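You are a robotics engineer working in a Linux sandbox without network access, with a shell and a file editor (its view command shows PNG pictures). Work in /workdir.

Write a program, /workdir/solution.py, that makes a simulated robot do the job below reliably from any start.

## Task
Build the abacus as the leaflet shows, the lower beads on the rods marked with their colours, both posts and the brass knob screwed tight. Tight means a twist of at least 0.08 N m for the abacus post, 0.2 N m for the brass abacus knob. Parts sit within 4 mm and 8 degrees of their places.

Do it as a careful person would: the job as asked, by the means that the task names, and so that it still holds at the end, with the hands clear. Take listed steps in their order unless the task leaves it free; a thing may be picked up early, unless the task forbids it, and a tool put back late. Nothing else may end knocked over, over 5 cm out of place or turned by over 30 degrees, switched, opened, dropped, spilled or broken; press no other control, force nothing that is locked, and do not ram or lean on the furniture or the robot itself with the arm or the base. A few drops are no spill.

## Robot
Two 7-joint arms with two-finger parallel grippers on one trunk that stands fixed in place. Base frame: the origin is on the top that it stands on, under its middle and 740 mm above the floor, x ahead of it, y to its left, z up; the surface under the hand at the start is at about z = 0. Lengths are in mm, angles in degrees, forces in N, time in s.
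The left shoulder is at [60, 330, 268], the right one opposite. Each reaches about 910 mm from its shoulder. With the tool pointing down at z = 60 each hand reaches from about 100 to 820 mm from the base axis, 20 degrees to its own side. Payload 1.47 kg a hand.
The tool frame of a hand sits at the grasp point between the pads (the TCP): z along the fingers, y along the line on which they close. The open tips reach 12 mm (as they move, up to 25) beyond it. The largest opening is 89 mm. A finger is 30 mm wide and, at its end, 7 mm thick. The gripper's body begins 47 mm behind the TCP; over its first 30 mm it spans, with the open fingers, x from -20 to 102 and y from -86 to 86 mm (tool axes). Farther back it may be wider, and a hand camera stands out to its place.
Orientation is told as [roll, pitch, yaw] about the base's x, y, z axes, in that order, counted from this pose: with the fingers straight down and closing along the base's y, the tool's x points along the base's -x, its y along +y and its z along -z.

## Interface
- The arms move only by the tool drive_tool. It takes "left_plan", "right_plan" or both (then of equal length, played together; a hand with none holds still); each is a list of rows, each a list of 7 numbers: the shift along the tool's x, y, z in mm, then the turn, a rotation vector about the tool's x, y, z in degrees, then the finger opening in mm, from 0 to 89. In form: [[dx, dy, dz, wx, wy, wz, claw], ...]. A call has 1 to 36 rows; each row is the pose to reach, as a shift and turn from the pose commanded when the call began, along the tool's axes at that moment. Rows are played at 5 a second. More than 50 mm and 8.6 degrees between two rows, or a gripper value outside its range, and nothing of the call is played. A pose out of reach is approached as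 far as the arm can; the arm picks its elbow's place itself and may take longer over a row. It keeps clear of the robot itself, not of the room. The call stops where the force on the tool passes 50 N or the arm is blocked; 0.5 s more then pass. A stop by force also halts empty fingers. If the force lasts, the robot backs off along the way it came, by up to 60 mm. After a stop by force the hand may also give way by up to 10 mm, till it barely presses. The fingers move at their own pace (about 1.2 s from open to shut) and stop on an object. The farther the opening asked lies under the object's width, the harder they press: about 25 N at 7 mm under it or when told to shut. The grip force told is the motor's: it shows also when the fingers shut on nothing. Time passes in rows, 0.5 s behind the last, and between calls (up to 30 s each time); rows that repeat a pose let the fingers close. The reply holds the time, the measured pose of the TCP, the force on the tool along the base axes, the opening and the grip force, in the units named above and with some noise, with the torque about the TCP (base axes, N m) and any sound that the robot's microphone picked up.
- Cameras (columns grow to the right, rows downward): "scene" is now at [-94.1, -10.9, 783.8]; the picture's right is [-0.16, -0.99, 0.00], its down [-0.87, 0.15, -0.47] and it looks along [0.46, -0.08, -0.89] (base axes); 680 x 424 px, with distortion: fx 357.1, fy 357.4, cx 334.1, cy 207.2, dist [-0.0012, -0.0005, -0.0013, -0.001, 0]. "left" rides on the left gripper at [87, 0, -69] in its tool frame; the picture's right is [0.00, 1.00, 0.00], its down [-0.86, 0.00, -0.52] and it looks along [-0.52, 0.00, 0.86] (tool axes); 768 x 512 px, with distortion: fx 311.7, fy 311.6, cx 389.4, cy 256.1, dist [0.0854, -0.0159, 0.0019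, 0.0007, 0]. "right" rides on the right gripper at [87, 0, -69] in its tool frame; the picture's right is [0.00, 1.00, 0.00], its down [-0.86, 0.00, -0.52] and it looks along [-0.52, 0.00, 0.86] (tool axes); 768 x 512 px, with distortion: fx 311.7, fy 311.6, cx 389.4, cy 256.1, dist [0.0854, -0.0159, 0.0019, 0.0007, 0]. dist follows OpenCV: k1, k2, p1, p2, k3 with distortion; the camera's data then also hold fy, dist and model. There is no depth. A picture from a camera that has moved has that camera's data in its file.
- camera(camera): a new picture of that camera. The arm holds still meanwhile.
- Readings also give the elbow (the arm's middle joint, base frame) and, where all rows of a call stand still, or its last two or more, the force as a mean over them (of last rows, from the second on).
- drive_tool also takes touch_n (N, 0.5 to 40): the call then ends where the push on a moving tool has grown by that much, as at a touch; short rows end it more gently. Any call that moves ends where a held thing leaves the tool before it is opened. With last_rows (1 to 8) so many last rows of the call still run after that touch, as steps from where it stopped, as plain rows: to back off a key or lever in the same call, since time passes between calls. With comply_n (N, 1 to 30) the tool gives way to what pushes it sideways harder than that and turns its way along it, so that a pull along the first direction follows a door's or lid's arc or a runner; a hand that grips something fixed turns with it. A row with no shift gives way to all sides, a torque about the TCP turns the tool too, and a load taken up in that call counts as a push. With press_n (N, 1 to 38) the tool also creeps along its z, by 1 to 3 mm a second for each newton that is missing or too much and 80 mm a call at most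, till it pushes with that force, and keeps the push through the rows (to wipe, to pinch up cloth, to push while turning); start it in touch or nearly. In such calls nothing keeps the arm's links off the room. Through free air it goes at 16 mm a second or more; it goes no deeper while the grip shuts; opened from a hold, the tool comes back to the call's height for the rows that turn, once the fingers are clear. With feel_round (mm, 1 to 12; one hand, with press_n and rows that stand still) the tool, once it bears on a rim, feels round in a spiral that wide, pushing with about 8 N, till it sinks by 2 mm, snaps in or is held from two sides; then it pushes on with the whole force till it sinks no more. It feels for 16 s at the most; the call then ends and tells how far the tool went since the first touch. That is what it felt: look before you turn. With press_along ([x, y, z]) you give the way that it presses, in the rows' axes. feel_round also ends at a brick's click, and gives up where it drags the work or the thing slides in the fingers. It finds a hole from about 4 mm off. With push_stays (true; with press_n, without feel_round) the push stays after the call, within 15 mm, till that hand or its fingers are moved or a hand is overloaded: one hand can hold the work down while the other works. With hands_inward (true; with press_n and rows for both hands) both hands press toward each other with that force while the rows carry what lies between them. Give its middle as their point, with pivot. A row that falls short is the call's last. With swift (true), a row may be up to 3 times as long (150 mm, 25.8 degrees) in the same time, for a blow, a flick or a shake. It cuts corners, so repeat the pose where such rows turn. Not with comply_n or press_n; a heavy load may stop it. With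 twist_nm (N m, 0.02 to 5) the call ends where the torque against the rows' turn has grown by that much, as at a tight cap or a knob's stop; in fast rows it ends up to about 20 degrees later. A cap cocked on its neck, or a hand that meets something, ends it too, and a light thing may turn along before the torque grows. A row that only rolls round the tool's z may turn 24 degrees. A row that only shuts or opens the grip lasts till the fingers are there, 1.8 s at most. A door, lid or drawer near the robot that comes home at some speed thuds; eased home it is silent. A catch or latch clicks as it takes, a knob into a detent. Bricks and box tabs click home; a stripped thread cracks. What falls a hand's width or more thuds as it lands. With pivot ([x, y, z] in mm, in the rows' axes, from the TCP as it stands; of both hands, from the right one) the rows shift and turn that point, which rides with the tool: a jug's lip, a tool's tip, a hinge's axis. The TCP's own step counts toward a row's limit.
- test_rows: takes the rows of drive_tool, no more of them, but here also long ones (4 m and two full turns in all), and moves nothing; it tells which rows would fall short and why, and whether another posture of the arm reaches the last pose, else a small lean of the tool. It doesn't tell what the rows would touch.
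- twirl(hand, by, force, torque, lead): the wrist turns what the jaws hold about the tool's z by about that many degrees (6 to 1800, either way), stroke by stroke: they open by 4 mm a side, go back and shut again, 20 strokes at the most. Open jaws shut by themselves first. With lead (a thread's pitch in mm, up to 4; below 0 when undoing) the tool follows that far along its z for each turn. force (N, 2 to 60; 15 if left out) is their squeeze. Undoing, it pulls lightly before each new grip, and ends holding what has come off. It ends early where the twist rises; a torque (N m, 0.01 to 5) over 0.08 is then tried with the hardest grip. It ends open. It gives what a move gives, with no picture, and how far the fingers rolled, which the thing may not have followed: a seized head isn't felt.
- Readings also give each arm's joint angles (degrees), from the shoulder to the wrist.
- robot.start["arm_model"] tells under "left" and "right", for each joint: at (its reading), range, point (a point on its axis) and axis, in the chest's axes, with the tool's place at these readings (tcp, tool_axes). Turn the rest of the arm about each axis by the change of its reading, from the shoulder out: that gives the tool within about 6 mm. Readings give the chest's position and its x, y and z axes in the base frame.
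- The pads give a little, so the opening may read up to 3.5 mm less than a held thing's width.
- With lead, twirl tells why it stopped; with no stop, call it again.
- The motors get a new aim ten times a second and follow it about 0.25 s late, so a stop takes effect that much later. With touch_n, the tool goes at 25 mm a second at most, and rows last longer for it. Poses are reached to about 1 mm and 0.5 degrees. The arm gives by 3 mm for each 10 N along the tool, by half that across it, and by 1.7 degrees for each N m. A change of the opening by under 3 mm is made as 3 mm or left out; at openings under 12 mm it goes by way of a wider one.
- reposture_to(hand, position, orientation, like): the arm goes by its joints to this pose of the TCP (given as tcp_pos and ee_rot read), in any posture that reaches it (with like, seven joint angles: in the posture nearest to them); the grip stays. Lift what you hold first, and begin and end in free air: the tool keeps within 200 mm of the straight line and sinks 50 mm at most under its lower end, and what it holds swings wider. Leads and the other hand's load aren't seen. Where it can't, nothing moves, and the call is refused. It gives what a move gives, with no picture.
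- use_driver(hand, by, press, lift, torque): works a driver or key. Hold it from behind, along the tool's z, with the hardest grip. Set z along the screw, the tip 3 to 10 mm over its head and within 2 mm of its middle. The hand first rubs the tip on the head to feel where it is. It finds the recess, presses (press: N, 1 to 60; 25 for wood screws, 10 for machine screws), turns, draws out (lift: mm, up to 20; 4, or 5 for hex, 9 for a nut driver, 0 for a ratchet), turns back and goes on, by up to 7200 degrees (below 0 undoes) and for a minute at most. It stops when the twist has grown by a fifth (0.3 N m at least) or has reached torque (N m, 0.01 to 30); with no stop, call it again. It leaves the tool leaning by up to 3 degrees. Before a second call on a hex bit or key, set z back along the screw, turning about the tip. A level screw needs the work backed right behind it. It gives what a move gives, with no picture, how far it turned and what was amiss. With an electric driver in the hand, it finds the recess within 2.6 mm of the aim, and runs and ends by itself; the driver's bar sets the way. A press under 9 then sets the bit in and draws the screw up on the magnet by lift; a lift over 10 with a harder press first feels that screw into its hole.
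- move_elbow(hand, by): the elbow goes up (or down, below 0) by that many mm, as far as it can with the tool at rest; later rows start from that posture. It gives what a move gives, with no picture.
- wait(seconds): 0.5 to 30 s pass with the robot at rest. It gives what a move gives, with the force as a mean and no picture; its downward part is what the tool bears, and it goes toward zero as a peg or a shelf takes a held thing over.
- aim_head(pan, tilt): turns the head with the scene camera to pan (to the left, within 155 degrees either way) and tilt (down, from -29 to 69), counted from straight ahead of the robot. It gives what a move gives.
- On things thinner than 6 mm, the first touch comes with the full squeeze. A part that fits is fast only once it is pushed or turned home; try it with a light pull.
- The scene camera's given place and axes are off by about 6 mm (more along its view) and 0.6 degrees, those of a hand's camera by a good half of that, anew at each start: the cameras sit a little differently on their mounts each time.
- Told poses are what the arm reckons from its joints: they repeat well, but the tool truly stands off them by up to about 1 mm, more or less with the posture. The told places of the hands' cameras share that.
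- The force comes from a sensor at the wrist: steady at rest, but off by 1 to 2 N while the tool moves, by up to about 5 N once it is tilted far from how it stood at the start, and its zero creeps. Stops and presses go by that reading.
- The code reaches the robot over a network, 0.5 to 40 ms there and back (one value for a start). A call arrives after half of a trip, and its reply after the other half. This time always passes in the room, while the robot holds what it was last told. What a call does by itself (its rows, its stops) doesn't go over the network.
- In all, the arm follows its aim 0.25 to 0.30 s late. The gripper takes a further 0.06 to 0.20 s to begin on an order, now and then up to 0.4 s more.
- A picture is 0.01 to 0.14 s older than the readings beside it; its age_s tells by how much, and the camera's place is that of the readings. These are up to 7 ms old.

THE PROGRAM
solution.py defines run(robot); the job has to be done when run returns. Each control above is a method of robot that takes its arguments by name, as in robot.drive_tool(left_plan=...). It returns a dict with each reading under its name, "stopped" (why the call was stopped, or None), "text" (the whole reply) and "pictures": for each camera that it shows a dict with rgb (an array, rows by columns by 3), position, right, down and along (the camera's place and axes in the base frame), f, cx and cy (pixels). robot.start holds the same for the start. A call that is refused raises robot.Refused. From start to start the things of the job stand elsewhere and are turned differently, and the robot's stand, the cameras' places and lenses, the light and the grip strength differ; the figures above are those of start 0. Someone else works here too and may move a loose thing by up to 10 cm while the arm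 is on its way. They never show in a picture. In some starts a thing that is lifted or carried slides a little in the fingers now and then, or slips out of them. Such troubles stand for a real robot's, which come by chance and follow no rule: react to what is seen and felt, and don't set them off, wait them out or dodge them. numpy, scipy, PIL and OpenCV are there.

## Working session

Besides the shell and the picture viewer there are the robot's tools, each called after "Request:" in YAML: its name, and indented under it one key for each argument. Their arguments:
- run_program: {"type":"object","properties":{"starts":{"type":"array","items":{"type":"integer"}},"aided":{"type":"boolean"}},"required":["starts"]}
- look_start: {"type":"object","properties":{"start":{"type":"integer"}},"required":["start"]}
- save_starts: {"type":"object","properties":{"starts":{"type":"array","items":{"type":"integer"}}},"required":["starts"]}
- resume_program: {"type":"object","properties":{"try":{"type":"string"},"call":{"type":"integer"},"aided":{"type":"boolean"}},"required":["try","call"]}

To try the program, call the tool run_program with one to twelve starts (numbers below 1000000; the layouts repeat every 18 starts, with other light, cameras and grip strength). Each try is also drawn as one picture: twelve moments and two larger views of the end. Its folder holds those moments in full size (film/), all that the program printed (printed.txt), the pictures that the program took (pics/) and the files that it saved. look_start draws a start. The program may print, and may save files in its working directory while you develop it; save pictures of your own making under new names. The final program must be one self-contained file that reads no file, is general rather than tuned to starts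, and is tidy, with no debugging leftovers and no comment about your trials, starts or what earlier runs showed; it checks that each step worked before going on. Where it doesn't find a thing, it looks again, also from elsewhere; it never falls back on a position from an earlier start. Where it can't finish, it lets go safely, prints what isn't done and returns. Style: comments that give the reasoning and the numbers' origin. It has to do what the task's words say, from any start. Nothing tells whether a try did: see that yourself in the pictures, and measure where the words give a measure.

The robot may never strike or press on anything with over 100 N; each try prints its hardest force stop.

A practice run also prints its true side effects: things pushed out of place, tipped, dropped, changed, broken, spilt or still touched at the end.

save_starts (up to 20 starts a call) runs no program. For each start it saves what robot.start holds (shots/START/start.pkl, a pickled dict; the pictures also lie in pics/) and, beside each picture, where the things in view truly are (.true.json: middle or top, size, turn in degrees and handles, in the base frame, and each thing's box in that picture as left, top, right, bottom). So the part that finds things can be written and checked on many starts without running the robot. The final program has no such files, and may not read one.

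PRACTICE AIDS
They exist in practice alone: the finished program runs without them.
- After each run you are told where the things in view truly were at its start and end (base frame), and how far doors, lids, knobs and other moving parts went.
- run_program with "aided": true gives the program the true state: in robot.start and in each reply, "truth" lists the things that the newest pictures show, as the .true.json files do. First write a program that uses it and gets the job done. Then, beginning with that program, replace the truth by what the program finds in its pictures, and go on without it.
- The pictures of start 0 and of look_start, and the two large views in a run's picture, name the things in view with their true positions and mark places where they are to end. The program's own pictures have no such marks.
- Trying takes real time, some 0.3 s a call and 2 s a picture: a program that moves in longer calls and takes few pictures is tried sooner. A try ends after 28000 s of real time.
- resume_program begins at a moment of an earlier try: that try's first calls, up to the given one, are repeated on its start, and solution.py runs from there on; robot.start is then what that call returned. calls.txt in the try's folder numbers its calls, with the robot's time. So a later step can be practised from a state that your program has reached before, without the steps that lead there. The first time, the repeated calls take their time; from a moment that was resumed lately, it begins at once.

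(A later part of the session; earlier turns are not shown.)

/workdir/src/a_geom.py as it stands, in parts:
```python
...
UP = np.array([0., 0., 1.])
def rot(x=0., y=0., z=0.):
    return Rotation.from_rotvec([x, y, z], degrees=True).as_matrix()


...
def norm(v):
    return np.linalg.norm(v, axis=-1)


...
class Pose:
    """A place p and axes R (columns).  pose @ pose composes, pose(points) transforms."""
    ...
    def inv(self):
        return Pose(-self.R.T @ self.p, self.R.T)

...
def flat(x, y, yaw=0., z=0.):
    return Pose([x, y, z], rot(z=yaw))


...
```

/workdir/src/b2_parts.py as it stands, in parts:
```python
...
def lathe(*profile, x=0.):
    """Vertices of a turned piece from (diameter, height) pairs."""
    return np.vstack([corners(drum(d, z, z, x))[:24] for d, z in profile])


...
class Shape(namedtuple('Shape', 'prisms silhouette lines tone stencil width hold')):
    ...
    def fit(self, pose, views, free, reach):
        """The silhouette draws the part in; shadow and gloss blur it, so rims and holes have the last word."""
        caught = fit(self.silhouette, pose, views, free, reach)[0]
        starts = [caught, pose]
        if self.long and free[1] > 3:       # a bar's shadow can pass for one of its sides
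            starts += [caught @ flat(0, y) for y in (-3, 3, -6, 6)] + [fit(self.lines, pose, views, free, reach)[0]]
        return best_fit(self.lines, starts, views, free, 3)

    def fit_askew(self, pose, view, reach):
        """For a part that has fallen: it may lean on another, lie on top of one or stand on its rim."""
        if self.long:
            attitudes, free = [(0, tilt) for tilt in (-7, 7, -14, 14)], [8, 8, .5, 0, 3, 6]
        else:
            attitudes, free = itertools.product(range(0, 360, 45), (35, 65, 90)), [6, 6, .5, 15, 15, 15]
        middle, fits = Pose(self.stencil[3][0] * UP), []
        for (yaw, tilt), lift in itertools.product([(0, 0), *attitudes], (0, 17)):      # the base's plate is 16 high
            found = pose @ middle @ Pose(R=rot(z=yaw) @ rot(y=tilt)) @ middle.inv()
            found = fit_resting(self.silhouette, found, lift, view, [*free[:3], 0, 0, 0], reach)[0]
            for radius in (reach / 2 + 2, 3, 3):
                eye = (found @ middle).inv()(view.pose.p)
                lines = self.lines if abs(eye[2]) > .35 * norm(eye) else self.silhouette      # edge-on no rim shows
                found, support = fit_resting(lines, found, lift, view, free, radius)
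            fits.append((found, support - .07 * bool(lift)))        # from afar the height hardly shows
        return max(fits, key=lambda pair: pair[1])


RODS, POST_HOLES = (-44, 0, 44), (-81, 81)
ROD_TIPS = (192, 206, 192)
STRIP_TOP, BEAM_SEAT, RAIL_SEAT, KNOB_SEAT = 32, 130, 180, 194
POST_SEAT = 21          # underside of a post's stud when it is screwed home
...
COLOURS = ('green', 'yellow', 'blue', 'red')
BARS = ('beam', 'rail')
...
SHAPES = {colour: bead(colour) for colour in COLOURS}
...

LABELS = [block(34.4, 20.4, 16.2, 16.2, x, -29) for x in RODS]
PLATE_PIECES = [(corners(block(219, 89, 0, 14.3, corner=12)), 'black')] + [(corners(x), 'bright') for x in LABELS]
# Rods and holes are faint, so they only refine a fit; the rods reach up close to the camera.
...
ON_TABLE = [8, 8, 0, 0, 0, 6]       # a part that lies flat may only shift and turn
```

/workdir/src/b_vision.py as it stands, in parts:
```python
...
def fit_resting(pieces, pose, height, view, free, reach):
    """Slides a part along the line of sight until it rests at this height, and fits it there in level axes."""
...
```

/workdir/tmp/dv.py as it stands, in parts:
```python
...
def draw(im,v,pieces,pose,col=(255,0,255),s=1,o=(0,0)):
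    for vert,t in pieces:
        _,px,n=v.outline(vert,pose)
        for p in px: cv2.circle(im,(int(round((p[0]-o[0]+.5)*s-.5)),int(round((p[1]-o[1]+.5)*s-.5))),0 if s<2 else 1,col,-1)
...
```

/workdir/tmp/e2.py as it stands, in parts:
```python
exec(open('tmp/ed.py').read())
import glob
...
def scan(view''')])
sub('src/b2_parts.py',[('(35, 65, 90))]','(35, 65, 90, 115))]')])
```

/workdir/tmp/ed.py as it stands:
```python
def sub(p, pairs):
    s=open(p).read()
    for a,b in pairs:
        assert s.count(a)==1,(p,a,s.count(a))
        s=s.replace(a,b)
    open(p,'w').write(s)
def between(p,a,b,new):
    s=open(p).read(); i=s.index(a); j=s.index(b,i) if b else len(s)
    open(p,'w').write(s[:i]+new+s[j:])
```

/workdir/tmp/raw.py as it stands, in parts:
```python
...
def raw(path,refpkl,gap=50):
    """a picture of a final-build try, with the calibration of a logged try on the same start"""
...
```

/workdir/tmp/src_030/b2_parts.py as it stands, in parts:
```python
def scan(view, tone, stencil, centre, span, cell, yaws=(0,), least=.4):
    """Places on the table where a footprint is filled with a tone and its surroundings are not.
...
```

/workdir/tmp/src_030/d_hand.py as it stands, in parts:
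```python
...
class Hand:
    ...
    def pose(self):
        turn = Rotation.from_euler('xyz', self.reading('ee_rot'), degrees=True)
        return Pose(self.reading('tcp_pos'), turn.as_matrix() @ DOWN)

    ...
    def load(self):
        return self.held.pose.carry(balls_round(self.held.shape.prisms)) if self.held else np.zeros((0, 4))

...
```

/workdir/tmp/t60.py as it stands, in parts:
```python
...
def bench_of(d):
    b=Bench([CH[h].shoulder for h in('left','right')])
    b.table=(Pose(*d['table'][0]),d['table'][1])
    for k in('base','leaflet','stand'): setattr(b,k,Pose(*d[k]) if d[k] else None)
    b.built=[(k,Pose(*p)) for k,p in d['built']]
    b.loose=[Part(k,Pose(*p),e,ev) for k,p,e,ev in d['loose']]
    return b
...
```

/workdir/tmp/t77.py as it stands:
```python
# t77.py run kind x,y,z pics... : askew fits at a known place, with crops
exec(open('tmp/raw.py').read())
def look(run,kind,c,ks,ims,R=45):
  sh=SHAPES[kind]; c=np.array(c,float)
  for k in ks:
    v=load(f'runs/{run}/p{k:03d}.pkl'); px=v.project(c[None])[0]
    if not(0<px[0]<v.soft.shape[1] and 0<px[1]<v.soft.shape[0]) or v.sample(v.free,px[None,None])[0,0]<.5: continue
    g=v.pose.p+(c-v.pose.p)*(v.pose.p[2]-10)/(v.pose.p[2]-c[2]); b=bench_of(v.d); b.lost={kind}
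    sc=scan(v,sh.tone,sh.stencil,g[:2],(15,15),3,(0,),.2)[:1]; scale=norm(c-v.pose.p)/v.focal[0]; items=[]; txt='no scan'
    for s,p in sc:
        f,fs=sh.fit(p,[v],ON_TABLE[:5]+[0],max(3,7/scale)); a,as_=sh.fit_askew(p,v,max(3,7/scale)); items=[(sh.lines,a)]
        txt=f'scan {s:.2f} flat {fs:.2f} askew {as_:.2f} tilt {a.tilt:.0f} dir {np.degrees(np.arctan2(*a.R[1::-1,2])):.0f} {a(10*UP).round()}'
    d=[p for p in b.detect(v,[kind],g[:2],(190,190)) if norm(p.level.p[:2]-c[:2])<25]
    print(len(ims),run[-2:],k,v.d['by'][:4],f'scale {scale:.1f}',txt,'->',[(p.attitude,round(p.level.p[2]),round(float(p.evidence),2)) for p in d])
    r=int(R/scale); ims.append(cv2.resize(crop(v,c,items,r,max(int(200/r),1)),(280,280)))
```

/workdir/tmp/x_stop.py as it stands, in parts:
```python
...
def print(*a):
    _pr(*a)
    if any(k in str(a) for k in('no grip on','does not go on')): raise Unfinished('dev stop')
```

View /workdir/tmp/o.png

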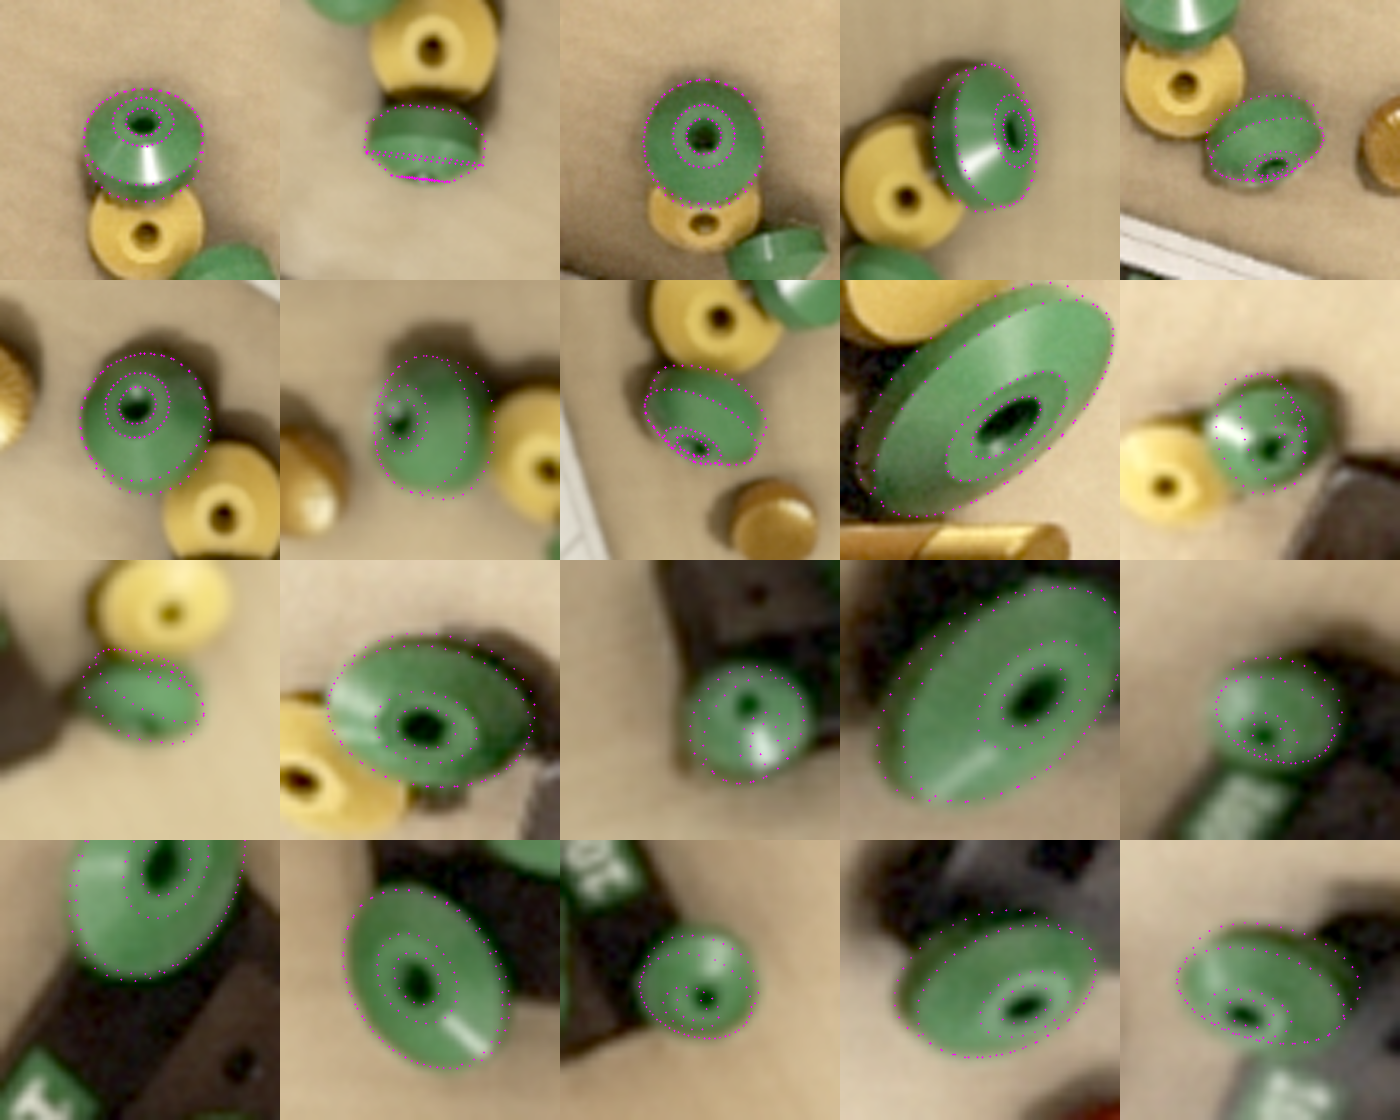

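```bash
cd /workdir; f(){ awk -v a=$2 -v b=$3 '$1>=a && $1<=b' runs/031_start$1/log.txt | grep -E "best_grip: [a-z]|PIC.*(pick|recover|put_down|measure)|PRINT|STOP|test_rows" | cut -c1-150; }; f 2 100 330 | head -24; echo; f 4 570 700 | head -8; echo; f 6 110 640 | head -50; echo;  f 7 300 440 | head -30
```

```text
  115.5 PRINT Trying again: DEV DROP tilt True
  117.9   PIC 17 right recover
  153.7 best_grip: knob [ 128.4 -424.     0. ][0. 0. 0.] ev 2.2 right cost 24 len 240.0 [ 128.4 -424.    30.6][  0. -26. 120.] (1.5s)
  153.7 best_grip: knob [ 128.4 -424.     0. ][0. 0. 0.] ev 2.2 right cost 24 len 240.0 [ 128.4 -424.    30.6][  0. -26. 120.] (1.5s)
  176.1   PIC 23 right pick
  176.1 best_grip: knob [ 471.3 -322.4   30.3][   7.9   86.2 -164.9] ev 0.2 right cost 103 len 90.0 [ 459.5 -323.9   51.1][ 0.  20.   7.2] (0.6s)
  185.3   PIC 24 right pick
  221.2 best_grip: knob [ 127.5 -423.7    0. ][0. 0. 0.] ev 3.7 right cost 24 len 240.0 [ 127.5 -423.7   30.6][  0. -26. 120.] (1.7s)
  221.2 best_grip: knob [ 127.5 -423.7    0. ][0. 0. 0.] ev 3.7 right cost 24 len 240.0 [ 127.5 -423.7   30.6][  0. -26. 120.] (1.7s)
  241.9   PIC 30 right pick
  241.9 best_grip: knob [ 440.9 -283.3   14.6][ 84.8  72.9 100.2] ev 0.3 right cost 90 len 240.0 [ 448.7 -281.2   35. ][ 0.  20.  15.1] (0.7s)
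  250.1   PIC 31 right pick
  250.1 best_grip: knob [ 263.4 -169.     0. ][0. 0. 0.] ev 11.9 left cost 6 len 240.0 [ 263.4 -169.    26.5][  0.   0. 180.] (0.2s)
  267.4   PIC 32 left pick
  293.4 best_grip: knob [ 125.  -423.2   17.7][-164.3   71.8  -78.5] ev 4.9 right cost 165 len 240.0 [ 125.2 -421.8   35.4][  0. -32.  85.] (0.8s)
  293.4 best_grip: knob [ 125.  -423.2   17.7][-164.3   71.8  -78.5] ev 4.9 right cost 165 len 240.0 [ 125.2 -421.8   35.4][  0. -32.  85.] (0.8s)
  307.1   PIC 37 right pick

  582.7 PRINT Trying again: DEV DROP high True
  585.3   PIC 35 right recover
  594.8 best_grip: beam [256.5 193.6   0. ][ 0.   0.  45.8] ev 0.5 right cost 6 len 240.0 [256.5 193.6  26.5][   0.     0.  -134.2] (0.1s)
  594.8 best_grip: beam [256.5 193.6   0. ][ 0.   0.  45.8] ev 0.5 right cost 6 len 240.0 [256.5 193.6  26.5][   0.     0.  -134.2] (0.1s)
  603.5   PIC 37 right pick
  613.1 best_grip: beam [252.7 190.3   0. ][ 0.   0.  45.7] ev 0.5 left cost 13 len 240.0 [252.7 190.3  26.5][ 0.   0.  45.7] (0.1s)
  613.1 best_grip: beam [252.7 190.3   0. ][ 0.   0.  45.7] ev 0.5 left cost 13 len 240.0 [252.7 190.3  26.5][ 0.   0.  45.7] (0.1s)
  623.2   PIC 39 left pick

  113.0   PIC 19 right pick
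  113.0 best_grip: knob [ 569.7 -381.3   17. ][180.   0. 180.] ev 1.6 right cost 132 len 240.0 [ 569.7 -389.7   29.2][  0.  50. -90.] (0.4s)
  117.1   PIC 20 right pick
  117.1 best_grip: knob [ 569.9 -379.6   17. ][180.   0. 180.] ev 2.3 right cost 130 len 240.0 [ 569.9 -388.    29.2][  0.  50. -90.] (0.4s)
  117.1   test_rows every row is in reach
  131.5   PIC 21 right put_down
  140.7 best_grip: knob [ 499.2 -600.8    0. ][   0.    0. -120.] ev 2.0 right cost 4 len 240.0 [ 499.2 -600.8   26.5][   0.    0. -120.] (0.1s)
  144.9   PIC 22 right pick
  155.8 best_grip: knob [166.7 110.1   0. ][0. 0. 0.] ev 3.4 right cost 7 len 240.0 [166.7 110.1  26.5][  0.   0. -15.] (0.2s)
  155.8 best_grip: knob [166.7 110.1   0. ][0. 0. 0.] ev 3.4 right cost 7 len 240.0 [166.7 110.1  26.5][  0.   0. -15.] (0.2s)
  164.9   PIC 24 right pick
  172.6 best_grip: knob [166.5 110.4   0. ][0. 0. 0.] ev 5.1 right cost 7 len 240.0 [166.5 110.4  26.5][  0.   0. -15.] (0.2s)
  172.6 best_grip: knob [166.5 110.4   0. ][0. 0. 0.] ev 5.1 right cost 7 len 240.0 [166.5 110.4  26.5][  0.   0. -15.] (0.2s)
  181.4   PIC 26 right pick
  276.7 best_grip: knob [ 156.6 -404.1   14.9][-177.    84.6  144.8] ev 0.2 right cost 49 len 240.0 [ 164.5 -410.2   34.6][  0.  -26.  141.9] (0.6s)
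  276.7 best_grip: knob [ 156.6 -404.1   14.9][-177.    84.6  144.8] ev 0.2 right cost 49 len 240.0 [ 164.5 -410.2   34.6][  0.  -26.  141.9] (0.6s)
  298.1   PIC 37 right pick
  353.2 best_grip: knob [ 570.5 -530.3    9.2][-17.2  55.2  85.8] ev 10.5 right cost 31 len 240.0 [ 568.1 -522.3   31.1][  0.    0.  -73.4] (0.9s)
  353.2 best_grip: knob [ 570.5 -530.3    9.2][-17.2  55.2  85.8] ev 10.5 right cost 31 len 240.0 [ 568.1 -522.3   31.1][  0.    0.  -73.4] (0.9s)
  363.5   PIC 44 right pick
  380.0 best_grip: knob [ 180.2 -100.1    0. ][0. 0. 0.] ev 13.1 left cost 7 len 240.0 [ 180.2 -100.1   26.5][ 0.  0. 30.] (0.2s)
  380.0 best_grip: knob [ 180.2 -100.1    0. ][0. 0. 0.] ev 13.1 left cost 7 len 240.0 [ 180.2 -100.1   26.5][ 0.  0. 30.] (0.2s)
  393.0   PIC 47 left pick
  434.7 best_grip: knob [ 204.  -328.8    9.6][ 25.5  54.  -48.7] ev 15.9 right cost 60 len 240.0 [ 206.2 -340.2   35.6][ -0.   35.  -79.3] (0.5s)
  434.7 best_grip: knob [ 204.  -328.8    9.6][ 25.5  54.  -48.7] ev 15.9 right cost 60 len 240.0 [ 206.2 -340.2   35.6][ -0.   35.  -79.3] (0.5s)
  448.3   PIC 53 right pick
  448.3 best_grip: knob [ 302.7 -208.3   27.4][13.4 62.1  0.3] ev 0.3 left cost 141 len 60.0 [ 298.8 -207.2   47.9][  0.   65.  165.2] (0.3s)
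  455.3 PRINT Trying another grip: no clear way for the left arm
  455.3 PRINT Trying again: no grip on a knob part
  468.0 best_grip: knob [ 180.6 -100.5    0. ][0. 0. 0.] ev 17.0 left cost 7 len 240.0 [ 180.6 -100.5   26.5][ 0.  0. 30.] (0.2s)
  468.0 best_grip: knob [ 180.6 -100.5    0. ][0. 0. 0.] ev 17.0 left cost 7 len 240.0 [ 180.6 -100.5   26.5][ 0.  0. 30.] (0.2s)
  480.6   PIC 56 left pick
  480.6 best_grip: knob [ 202.1 -329.8   27.7][ 2.2 65.5 92.2] ev 17.1 left cost 71 len 240.0 [ 202.2 -312.3   51.1][ 0.  50.  89.8] (0.5s)
  487.3   PIC 57 left pick
  498.9 best_grip: knob [166.5 110.6   0. ][0. 0. 0.] ev 17.3 right cost 7 len 240.0 [166.5 110.6  26.5][  0.   0. -15.] (0.1s)
  498.9 best_grip: knob [166.5 110.6   0. ][0. 0. 0.] ev 17.3 right cost 7 len 240.0 [166.5 110.6  26.5][  0.   0. -15.] (0.2s)
  507.2   PIC 59 right pick
  515.1 best_grip: knob [166.5 111.    0. ][0. 0. 0.] ev 19.1 right cost 7 len 240.0 [166.5 111.   26.5][  0.   0. -15.] (0.2s)
  515.1 best_grip: knob [166.5 111.    0. ][0. 0. 0.] ev 19.1 right cost 7 len 240.0 [166.5 111.   26.5][  0.   0. -15.] (0.2s)
  523.7   PIC 61 right pick
  531.3 best_grip: knob [166.5 110.7   0. ][0. 0. 0.] ev 20.8 right cost 7 len 240.0 [166.5 110.7  26.5][  0.   0. -15.] (0.2s)
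  531.3 best_grip: knob [166.5 110.7   0. ][0. 0. 0.] ev 20.8 right cost 7 len 240.0 [166.5 110.7  26.5][  0.   0. -15.] (0.2s)
  539.7   PIC 63 right pick
  552.3 best_grip: knob [ 181.7 -106.6    7.3][-13.3  46.9  87.5] ev 18.7 left cost 32 len 240.0 [179.8 -99.4  30.5][  0.    0.  105.4] (1.0s)
  552.3 best_grip: knob [ 181.7 -106.6    7.3][-13.3  46.9  87.5] ev 18.7 left cost 32 len 240.0 [179.8 -99.4  30.5][  0.    0.  105.4] (1.1s)
  566.8   PIC 66 left pick
  566.8 best_grip: knob [ 211.5 -336.8   11.3][-3.7 69.4 90.2] ev 18.4 left cost 67 len 240.0 [ 210.2 -319.    34.1][-0.  50.  94.2] (0.6s)
  573.4   PIC 67 left pick
  589.2 best_grip: knob [166.6 110.5   0. ][0. 0. 0.] ev 23.3 right cost 7 len 240.0 [166.6 110.5  26.5][  0.   0. -15.] (0.2s)
  589.2 best_grip: knob [166.6 110.5   0. ][0. 0. 0.] ev 23.3 right cost 7 len 240.0 [166.6 110.5  26.5][  0.   0. -15.] (0.2s)

  312.1   PIC 24 right pick
  312.1 best_grip: fallen [ 636.9 -372.4    0. ][  0.    0.  -90.8] ev 0.4 right cost 57 len 210.0 [ 636.8 -380.8   29.2][  0.   50.  -90.8] (0.0s)
  312.1   test_rows every row is in reach
  352.8   PIC 25 right measure
  356.1   PIC 26 right measure
  361.1   drive_* r [395.4, -3.8, 123.1] [0.0, -43.5, -33.2] g15.6 F[0.0, 0.2, 1.3] q[52, 13, 10, 126, -55, 61, -49]  STOP stopped in row 9 (right han
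  365.2   drive_* r [395.3, -11.7, 122.9] [-0.1, -43.4, -33.2] g15.6 F[-0.2, 0.3, 1.0] q[51, 12, 10, 127, -55, 60, -49]  STOP stopped in row 4 (right 
  370.0   drive_* r [394.5, -11.3, 123.0] [-0.2, -43.0, -33.2] g15.6 F[0.0, 0.5, 0.7] q[51, 12, 10, 127, -54, 60, -49]  STOP stopped in row 4 (right h
  374.8   drive_* r [396.4, -12.7, 122.8] [0.0, -43.4, -32.7] g15.6 F[0.0, 0.6, 0.8] q[51, 12, 10, 128, -55, 60, -49]  STOP stopped in row 4 (right ha
  379.5   drive_* r [394.1, -12.6, 123.0] [-0.1, -43.0, -33.2] g15.6 F[0.2, 0.6, 0.6] q[51, 12, 10, 128, -54, 60, -49]  STOP stopped in row 4 (right h
  384.2   drive_* r [394.7, -10.2, 123.1] [0.1, -43.4, -33.3] g15.6 F[-0.1, 0.5, 0.9] q[51, 12, 11, 127, -55, 60, -48]  STOP stopped in row 4 (right h
  389.1   drive_* r [395.2, -13.0, 122.9] [0.0, -43.4, -32.9] g15.6 F[0.0, 0.5, 0.4] q[50, 12, 11, 128, -55, 60, -49]  STOP stopped in row 4 (right ha
  393.9   drive_* r [396.5, -10.9, 122.7] [0.1, -43.4, -33.3] g15.6 F[-0.1, 0.6, 0.8] q[50, 12, 11, 127, -55, 60, -49]  STOP stopped in row 5 (right h
  398.8   drive_* r [392.6, -9.9, 122.8] [0.1, -43.4, -33.4] g15.6 F[0.4, 0.4, 0.9] q[51, 12, 11, 127, -55, 61, -48]  STOP stopped in row 4 (right han
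  403.6   drive_* r [397.7, -13.6, 123.0] [-0.1, -42.9, -33.1] g15.6 F[0.0, 0.6, 0.7] q[50, 12, 11, 127, -55, 60, -49]  STOP stopped in row 4 (right h
  408.3   drive_* r [392.8, -11.9, 122.9] [0.0, -43.4, -32.7] g15.6 F[-0.2, 0.7, 0.7] q[50, 12, 12, 128, -55, 60, -48]  STOP stopped in row 4 (right h
  413.1   drive_* r [394.0, -9.3, 122.8] [0.0, -43.4, -33.2] g15.6 F[-0.2, 0.7, 1.1] q[50, 12, 12, 127, -55, 61, -48]  STOP stopped in row 4 (right ha
  417.8   drive_* r [396.4, -14.1, 122.9] [0.0, -43.4, -33.3] g15.6 F[-0.2, 0.4, 0.6] q[50, 12, 12, 128, -55, 60, -48]  STOP stopped in row 4 (right h
  422.5   drive_* r [398.2, -12.0, 122.9] [0.1, -43.4, -33.3] g15.6 F[0.2, 0.6, 0.6] q[49, 12, 12, 127, -56, 60, -49]  STOP stopped in row 4 (right ha
  427.3   drive_* r [398.6, -15.4, 122.8] [-0.1, -42.9, -32.6] g15.6 F[-0.1, 0.4, 0.8] q[49, 11, 12, 128, -55, 59, -49]  STOP stopped in row 4 (right 
  432.1   drive_* r [399.3, -13.3, 122.9] [0.1, -43.4, -33.3] g15.6 F[-0.1, 0.3, 0.8] q[49, 12, 12, 127, -56, 60, -49]  STOP stopped in row 5 (right h
  433.6 PRINT Trying again: the post part does not go on
  437.8   PIC 27 right measure
```

```bash
cd /workdir; python3 - <<'E'
import cv2,glob,numpy as np
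ims=[]
for k in(2,4,7):
    fs=sorted(glob.glob(f'runs/031_start{k}/film/*')); print([f.split('/')[-1] for f in fs][-3:])
    f=sorted(glob.glob(f'runs/031_start{k}/pics/*scene.png'),key=lambda f:int(f.split('/')[-1].split('_')[0]))[-2:]
    ims+=[cv2.imread(x) for x in f]
cv2.imwrite('tmp/o.png',np.vstack([np.hstack(ims[i:i+2]) for i in(0,2)]))
E
```

```text
['09_862s.png', '10_905s.png', '11_955s.png']
['09_817s.png', '10_868s.png', '11_954s.png']
['09_520s.png', '10_644s.png', '11_783s.png']
```

View /workdir/tmp/o.png

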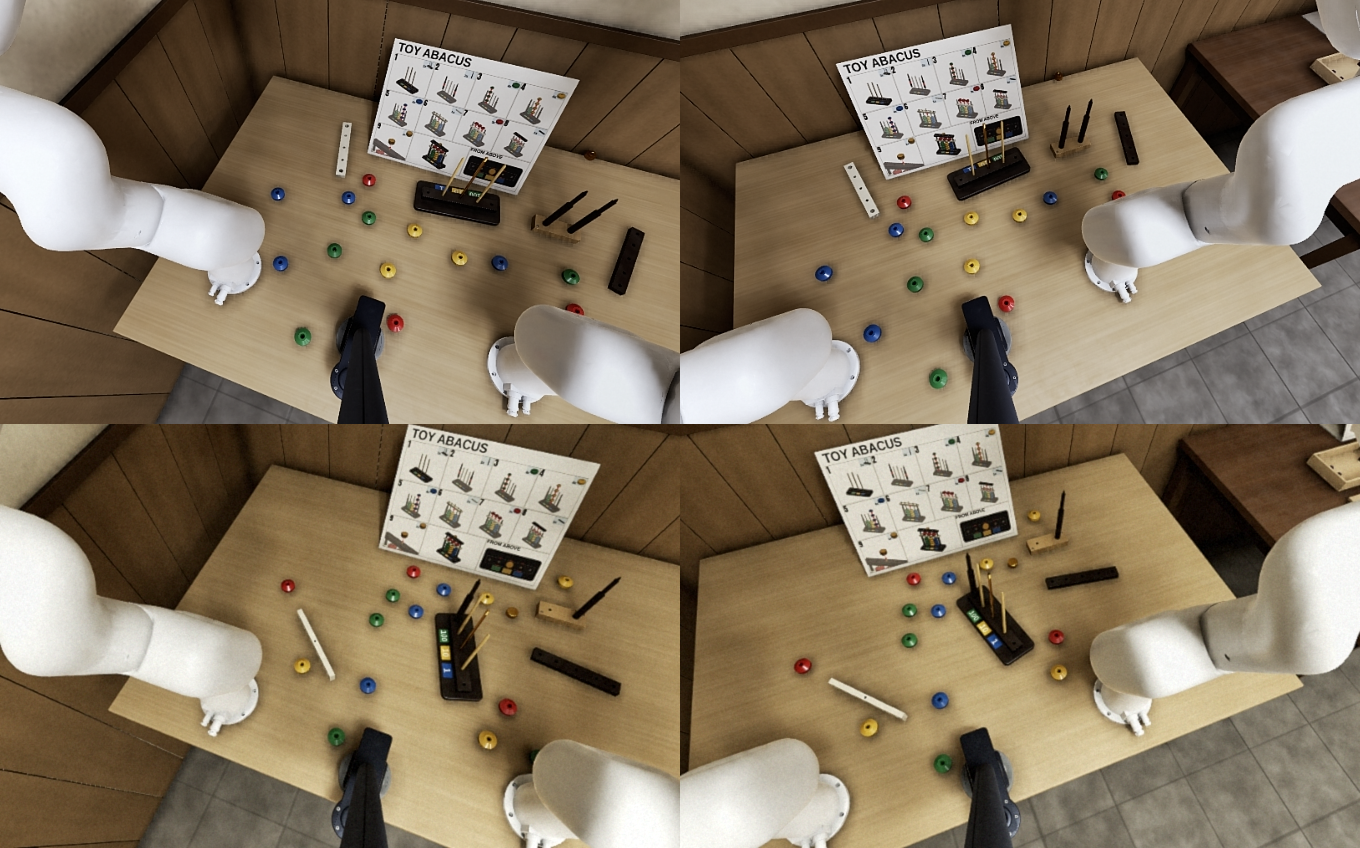

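```bash
cd /workdir; grep -E "measure:" runs/031_start7/log.txt | head -5 | cut -c1-120; cat > tmp/t78.py <<'E'
exec(open('tmp/t77.py').read())
ims=[]
look('031_start6','knob',[501,-599,13],[22,73,74,75],ims,30)
look('031_start6','knob',[421,-598,13],[99,100],ims,30)
look('031_start6','knob',[400,-620,10],[103,104],ims,30)
a=np.vstack([np.hstack(ims[:4]),np.hstack((ims[4:]+[ims[0]*0]*4)[:4])])
v=load('runs/031_start7/p024.pkl'); b=bench_of(v.d); b.lost={'post'}; im=bgr(v,.6); sh=SHAPES['fallen']
p=flat(636.9,-372.4,-90.8); f,fs=sh.fit(p,[v],ON_TABLE,12); k,ks=sh.fit_askew(p,v,12); print(fs,ks,k.tilt,k.p); draw(im,v,sh.lines,f,(255,0,255)); draw(im,v,sh.lines,k,(0,255,0))
v=load('runs/031_start7/p026.pkl'); im2=bgr(v,.6); draw(im2,v,sh.lines,v.tool@Pose(*v.d['held'][1]))
cv2.imwrite('tmp/o.png',np.vstack([a,cv2.resize(np.hstack([im,im2]),(1120,373))]))
E
python3 tmp/t78.py
```

```text
  352.8 measure: True held [-11.3   0.   20. ][  0.  -48.5  -0. ] (1.0s)
  356.1 measure: True held [-6.3  0.1 21.8][  0.  -46.7  -0. ] (1.4s)
  437.8 measure: True held [-7.  -0.1 20.7][  0.  -45.2  -0. ] (1.0s)
  441.0 measure: True held [-8.  -0.  21.7][  0.  -43.8   0. ] (1.0s)
  522.4 measure: True held [-8.7  0.1 21.4][  0. -42.  -0.] (1.1s)
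0 t6 22 pick scale 1.1 scan 0.40 flat 0.57 askew 0.64 tilt 48 dir -131 [ 503. -596.   14.] -> []
1 t6 73 pick scale 1.1 scan 0.30 flat 0.47 askew 0.66 tilt 51 dir -95 [ 503. -597.   14.] -> []
2 t6 74 pick scale 0.5 scan 0.79 flat 0.62 askew 0.78 tilt 86 dir 58 [ 503. -596.   14.] -> [('knob', 0, 0.41)]
3 t6 75 _aim scale 1.1 no scan -> []
4 t6 99 pick scale 1.1 scan 0.94 flat 0.73 askew 0.77 tilt 44 dir 53 [ 421. -598.   14.] -> [('knob', 0, 0.64)]
5 t6 100 pick scale 0.5 scan 0.91 flat 0.58 askew 0.85 tilt 32 dir -153 [ 420. -598.   13.] -> [('askew', 3, 0.76)]
6 t6 103 pick scale 0.6 scan 1.00 flat 0.91 askew 0.92 tilt 7 dir 4 [ 401. -619.    8.] -> [('knob', 0, 0.92)]
7 t6 104 _aim scale 1.1 no scan -> []
0.7388557092010976 0.8158236949289074 6.567798437952833 [ 636.96 -372.32    4.35]
```

View /workdir/tmp/o.png

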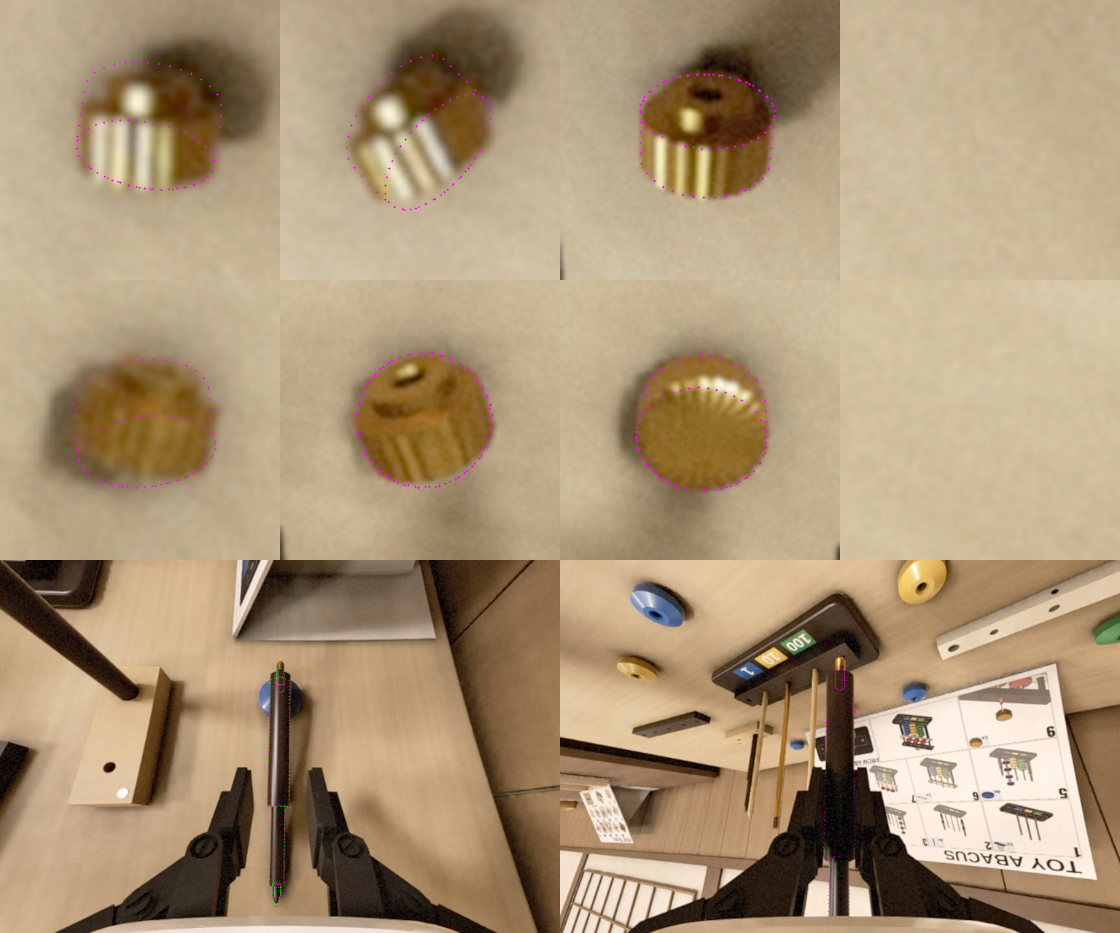

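```bash
cd /workdir; python3 - <<'E'
exec(open('tmp/ed.py').read())
between('src/b2_parts.py','\n    def fit_askew','\n\nRODS, POST_HOLES','')
sub('src/b2_parts.py',[('''
LABELS = [''','''

class Tumble(namedtuple('Tumble', 'shape turns free margin')):
    """How a part may lie after a fall.  turns: about its middle, to start a fit from.  free: as for fit.
    margin: with that freedom even a flat part finds a fit that is better by so much.
    """

    def fit(self, pose, view, reach):
        shape, fits = self.shape, []
        middle = Pose(shape.stencil[3][0] * UP)
        for turn, lift in itertools.product(self.turns, (0, 17)):       # it may lie on other parts, 12 to 20 high
            found = pose @ middle @ Pose(R=turn) @ middle.inv()
            found = fit_resting(shape.silhouette, found, lift, view, [*self.free[:3], 0, 0, 0], reach)[0]
            for radius in (reach / 2 + 2, 3, 3):
                eye = (found @ middle).inv()(view.pose.p)
                lines = shape.lines if abs(eye[2]) > .35 * norm(eye) else shape.silhouette      # edge-on no rim shows
                found, support = fit_resting(lines, found, lift, view, self.free, radius)
            fits.append((found, support - .07 * bool(lift)))        # from afar the height hardly shows
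        return max(fits, key=lambda pair: pair[1])


LEANING = [rot()] + [rot(z=yaw) @ rot(y=tilt) for yaw in range(0, 360, 45) for tilt in (35, 65, 90)]
PITCHED = [rot(y=tilt) for tilt in (0, -7, 7, -14, 14)]
KNOB_BODY = [(lathe((17.7, 0), (27.4, 6), (27.4, 16), (2, 18)), 'yellow')]
TUMBLES = {kind: Tumble(SHAPES[kind], LEANING, [6, 6, .5, 15, 15, 15], .2) for kind in COLOURS}
TUMBLES.update({kind: Tumble(SHAPES[kind], PITCHED + [rot(x=90), rot(x=-90)], [8, 8, .5, 0, 3, 6], .12) for kind in BARS})
TUMBLES['fallen'] = Tumble(SHAPES['fallen'], PITCHED, [8, 8, .5, 0, 3, 6], .12)
TUMBLES['knob'] = Tumble(SHAPES['knob']._replace(silhouette=KNOB_BODY, lines=KNOB_BODY),
                         [rot(z=yaw) @ rot(y=90) for yaw in range(0, 360, 30)], [6, 6, .5, 0, 0, 15], .05)

LABELS = [''')])
E
cat > tmp/t79.py <<'E'
exec(open('tmp/raw.py').read())
import re
sh=SHAPES['knob']
def show(name,v,c):
      for s,p in scan(v,sh.tone,sh.stencil,c,(20,20),3,(0,),.25)[:1]:
        scale=norm(p.p-v.pose.p)/v.focal[0]
        f,fs=sh.fit(p,[v],ON_TABLE[:5]+[0],max(3,7/scale)); a,as_=TUMBLES['knob'].fit(p,v,max(3,7/scale))
        print(name,f'{scale:.1f} scan {s:.2f} flat {fs:.2f} side {as_:.2f} {as_-fs:+.2f} dir {np.degrees(np.arctan2(*a.R[1::-1,2])):.0f}',a(10*UP).round(),flush=True)
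for k,c in((22,[501,-599]),(73,[501,-599]),(74,[501,-599]),(99,[421,-598]),(100,[421,-598])): show(f'SIDE {k}',load(f'runs/031_start6/p{k:03d}.pkl'),c)
for d in sorted(glob.glob('runs/026_*')):
    L=open(d+'/log.txt').read(); n=[int(x) for x in re.findall(r'PIC (\d+) \w+ pick',L)][-2:]
    c=[float(x) for x in re.findall(r'best_grip: knob \[\s*(\S+)\s+(\S+)',L)[-1]]
    for k in n: show(d[-2:],load(f'{d}/p{k:03d}.pkl'),c)
sh=SHAPES['beam']
for k in(35,36,37,38,39):
    v=load(f'runs/031_start4/p{k:03d}.pkl')
    for s,p in scan(v,'white',sh.stencil,[255,192],(40,40),4.5,range(0,180,6),.2)[:1]:
        scale=norm(p.p-v.pose.p)/v.focal[0]; f,fs=sh.fit(p,[v],ON_TABLE,max(3,7/scale)); a,as_=TUMBLES['beam'].fit(p,v,max(3,7/scale))
        print('beam',k,f'{scale:.1f} scan {s:.2f} flat {fs:.2f} askew {as_:.2f} tilt {a.tilt:.0f} yaw {a.yaw:.0f}',a(6*UP).round())
E
python3 tmp/t79.py
```

```text
SIDE 22 1.1 scan 0.42 flat 0.55 side 0.53 -0.03 dir -125 [ 502. -597.   14.]
SIDE 73 1.1 scan 0.30 flat 0.46 side 0.60 +0.14 dir -123 [ 502. -597.   14.]
SIDE 74 0.6 scan 0.76 flat 0.62 side 0.83 +0.21 dir -124 [ 502. -597.   14.]
SIDE 99 1.1 scan 0.95 flat 0.72 side 0.87 +0.15 dir 35 [ 420. -598.   14.]
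SIDE 100 0.6 scan 0.92 flat 0.59 side 0.97 +0.37 dir 32 [ 420. -598.   14.]
47 1.1 scan 0.78 flat 0.69 side 0.76 +0.07 dir -138 [261.   1.  14.]
47 0.6 scan 1.00 flat 0.82 side 0.74 -0.07 dir -3 [261.   0.  14.]
48 1.1 scan 0.82 flat 0.67 side 0.73 +0.06 dir -140 [248. -45.  14.]
48 0.6 scan 0.50 flat 0.70 side 0.68 -0.02 dir 28 [247. -47.  14.]
49 1.1 scan 0.95 flat 0.81 side 0.77 -0.04 dir 162 [ 224. -281.   14.]
49 0.6 scan 0.96 flat 0.74 side 0.72 -0.02 dir -8 [ 225. -281.   14.]
50 1.1 scan 0.94 flat 0.86 side 0.74 -0.12 dir -141 [ 290. -105.   14.]
50 0.6 scan 0.94 flat 0.85 side 0.67 -0.18 dir 118 [ 287. -108.   14.]
51 1.1 scan 0.93 flat 0.81 side 0.81 +0.01 dir 165 [165. -28.  14.]
51 0.6 scan 0.92 flat 0.94 side 0.75 -0.19 dir 95 [163. -28.  14.]
52 1.1 scan 0.67 flat 0.63 side 0.74 +0.12 dir -170 [259. -79.  14.]
52 0.6 scan 0.86 flat 0.81 side 0.89 +0.08 dir -39 [259. -80.  14.]
53 1.1 scan 0.96 flat 0.80 side 0.81 +0.01 dir -132 [296. 174.  14.]
53 0.6 scan 0.99 flat 0.95 side 0.72 -0.23 dir -89 [293. 173.  14.]
54 1.1 scan 1.00 flat 0.86 side 0.76 -0.10 dir 144 [517. -80.  14.]
54 0.6 scan 0.75 flat 0.91 side 0.71 -0.20 dir 66 [516. -79.  14.]
55 1.1 scan 0.87 flat 0.72 side 0.77 +0.05 dir -150 [388. 214.  14.]
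55 0.6 scan 0.91 flat 0.76 side 0.74 -0.02 dir 45 [388. 215.  14.]
56 1.1 scan 0.97 flat 0.88 side 0.83 -0.04 dir 160 [261. -79.  14.]
56 0.6 scan 1.00 flat 0.94 side 0.74 -0.19 dir 151 [259. -79.  14.]
57 1.1 scan 0.58 flat 0.58 side 0.53 -0.05 dir 162 [ 249. -495.   14.]
57 0.6 scan 0.90 flat 0.67 side 0.78 +0.11 dir 21 [ 249. -494.   14.]
60 1.1 scan 0.79 flat 0.63 side 0.68 +0.04 dir 6 [ 281. -396.   14.]
60 0.6 scan 0.86 flat 0.73 side 0.84 +0.11 dir -7 [ 279. -398.   14.]
beam 35 1.3 scan 0.65 flat 0.56 askew 0.56 tilt 1 yaw 46 [229. 200.   8.]
beam 36 2.4 scan 0.78 flat 0.71 askew 0.99 tilt 90 yaw 45 [244. 194.  13.]
beam 37 1.1 scan 0.71 flat 0.44 askew 0.87 tilt 90 yaw 45 [241. 198.  14.]
beam 38 2.4 scan 0.78 flat 0.72 askew 0.99 tilt 90 yaw 45 [244. 194.  13.]
beam 39 1.1 scan 0.67 flat 0.47 askew 1.00 tilt 90 yaw 45 [241. 198.  13.]
```

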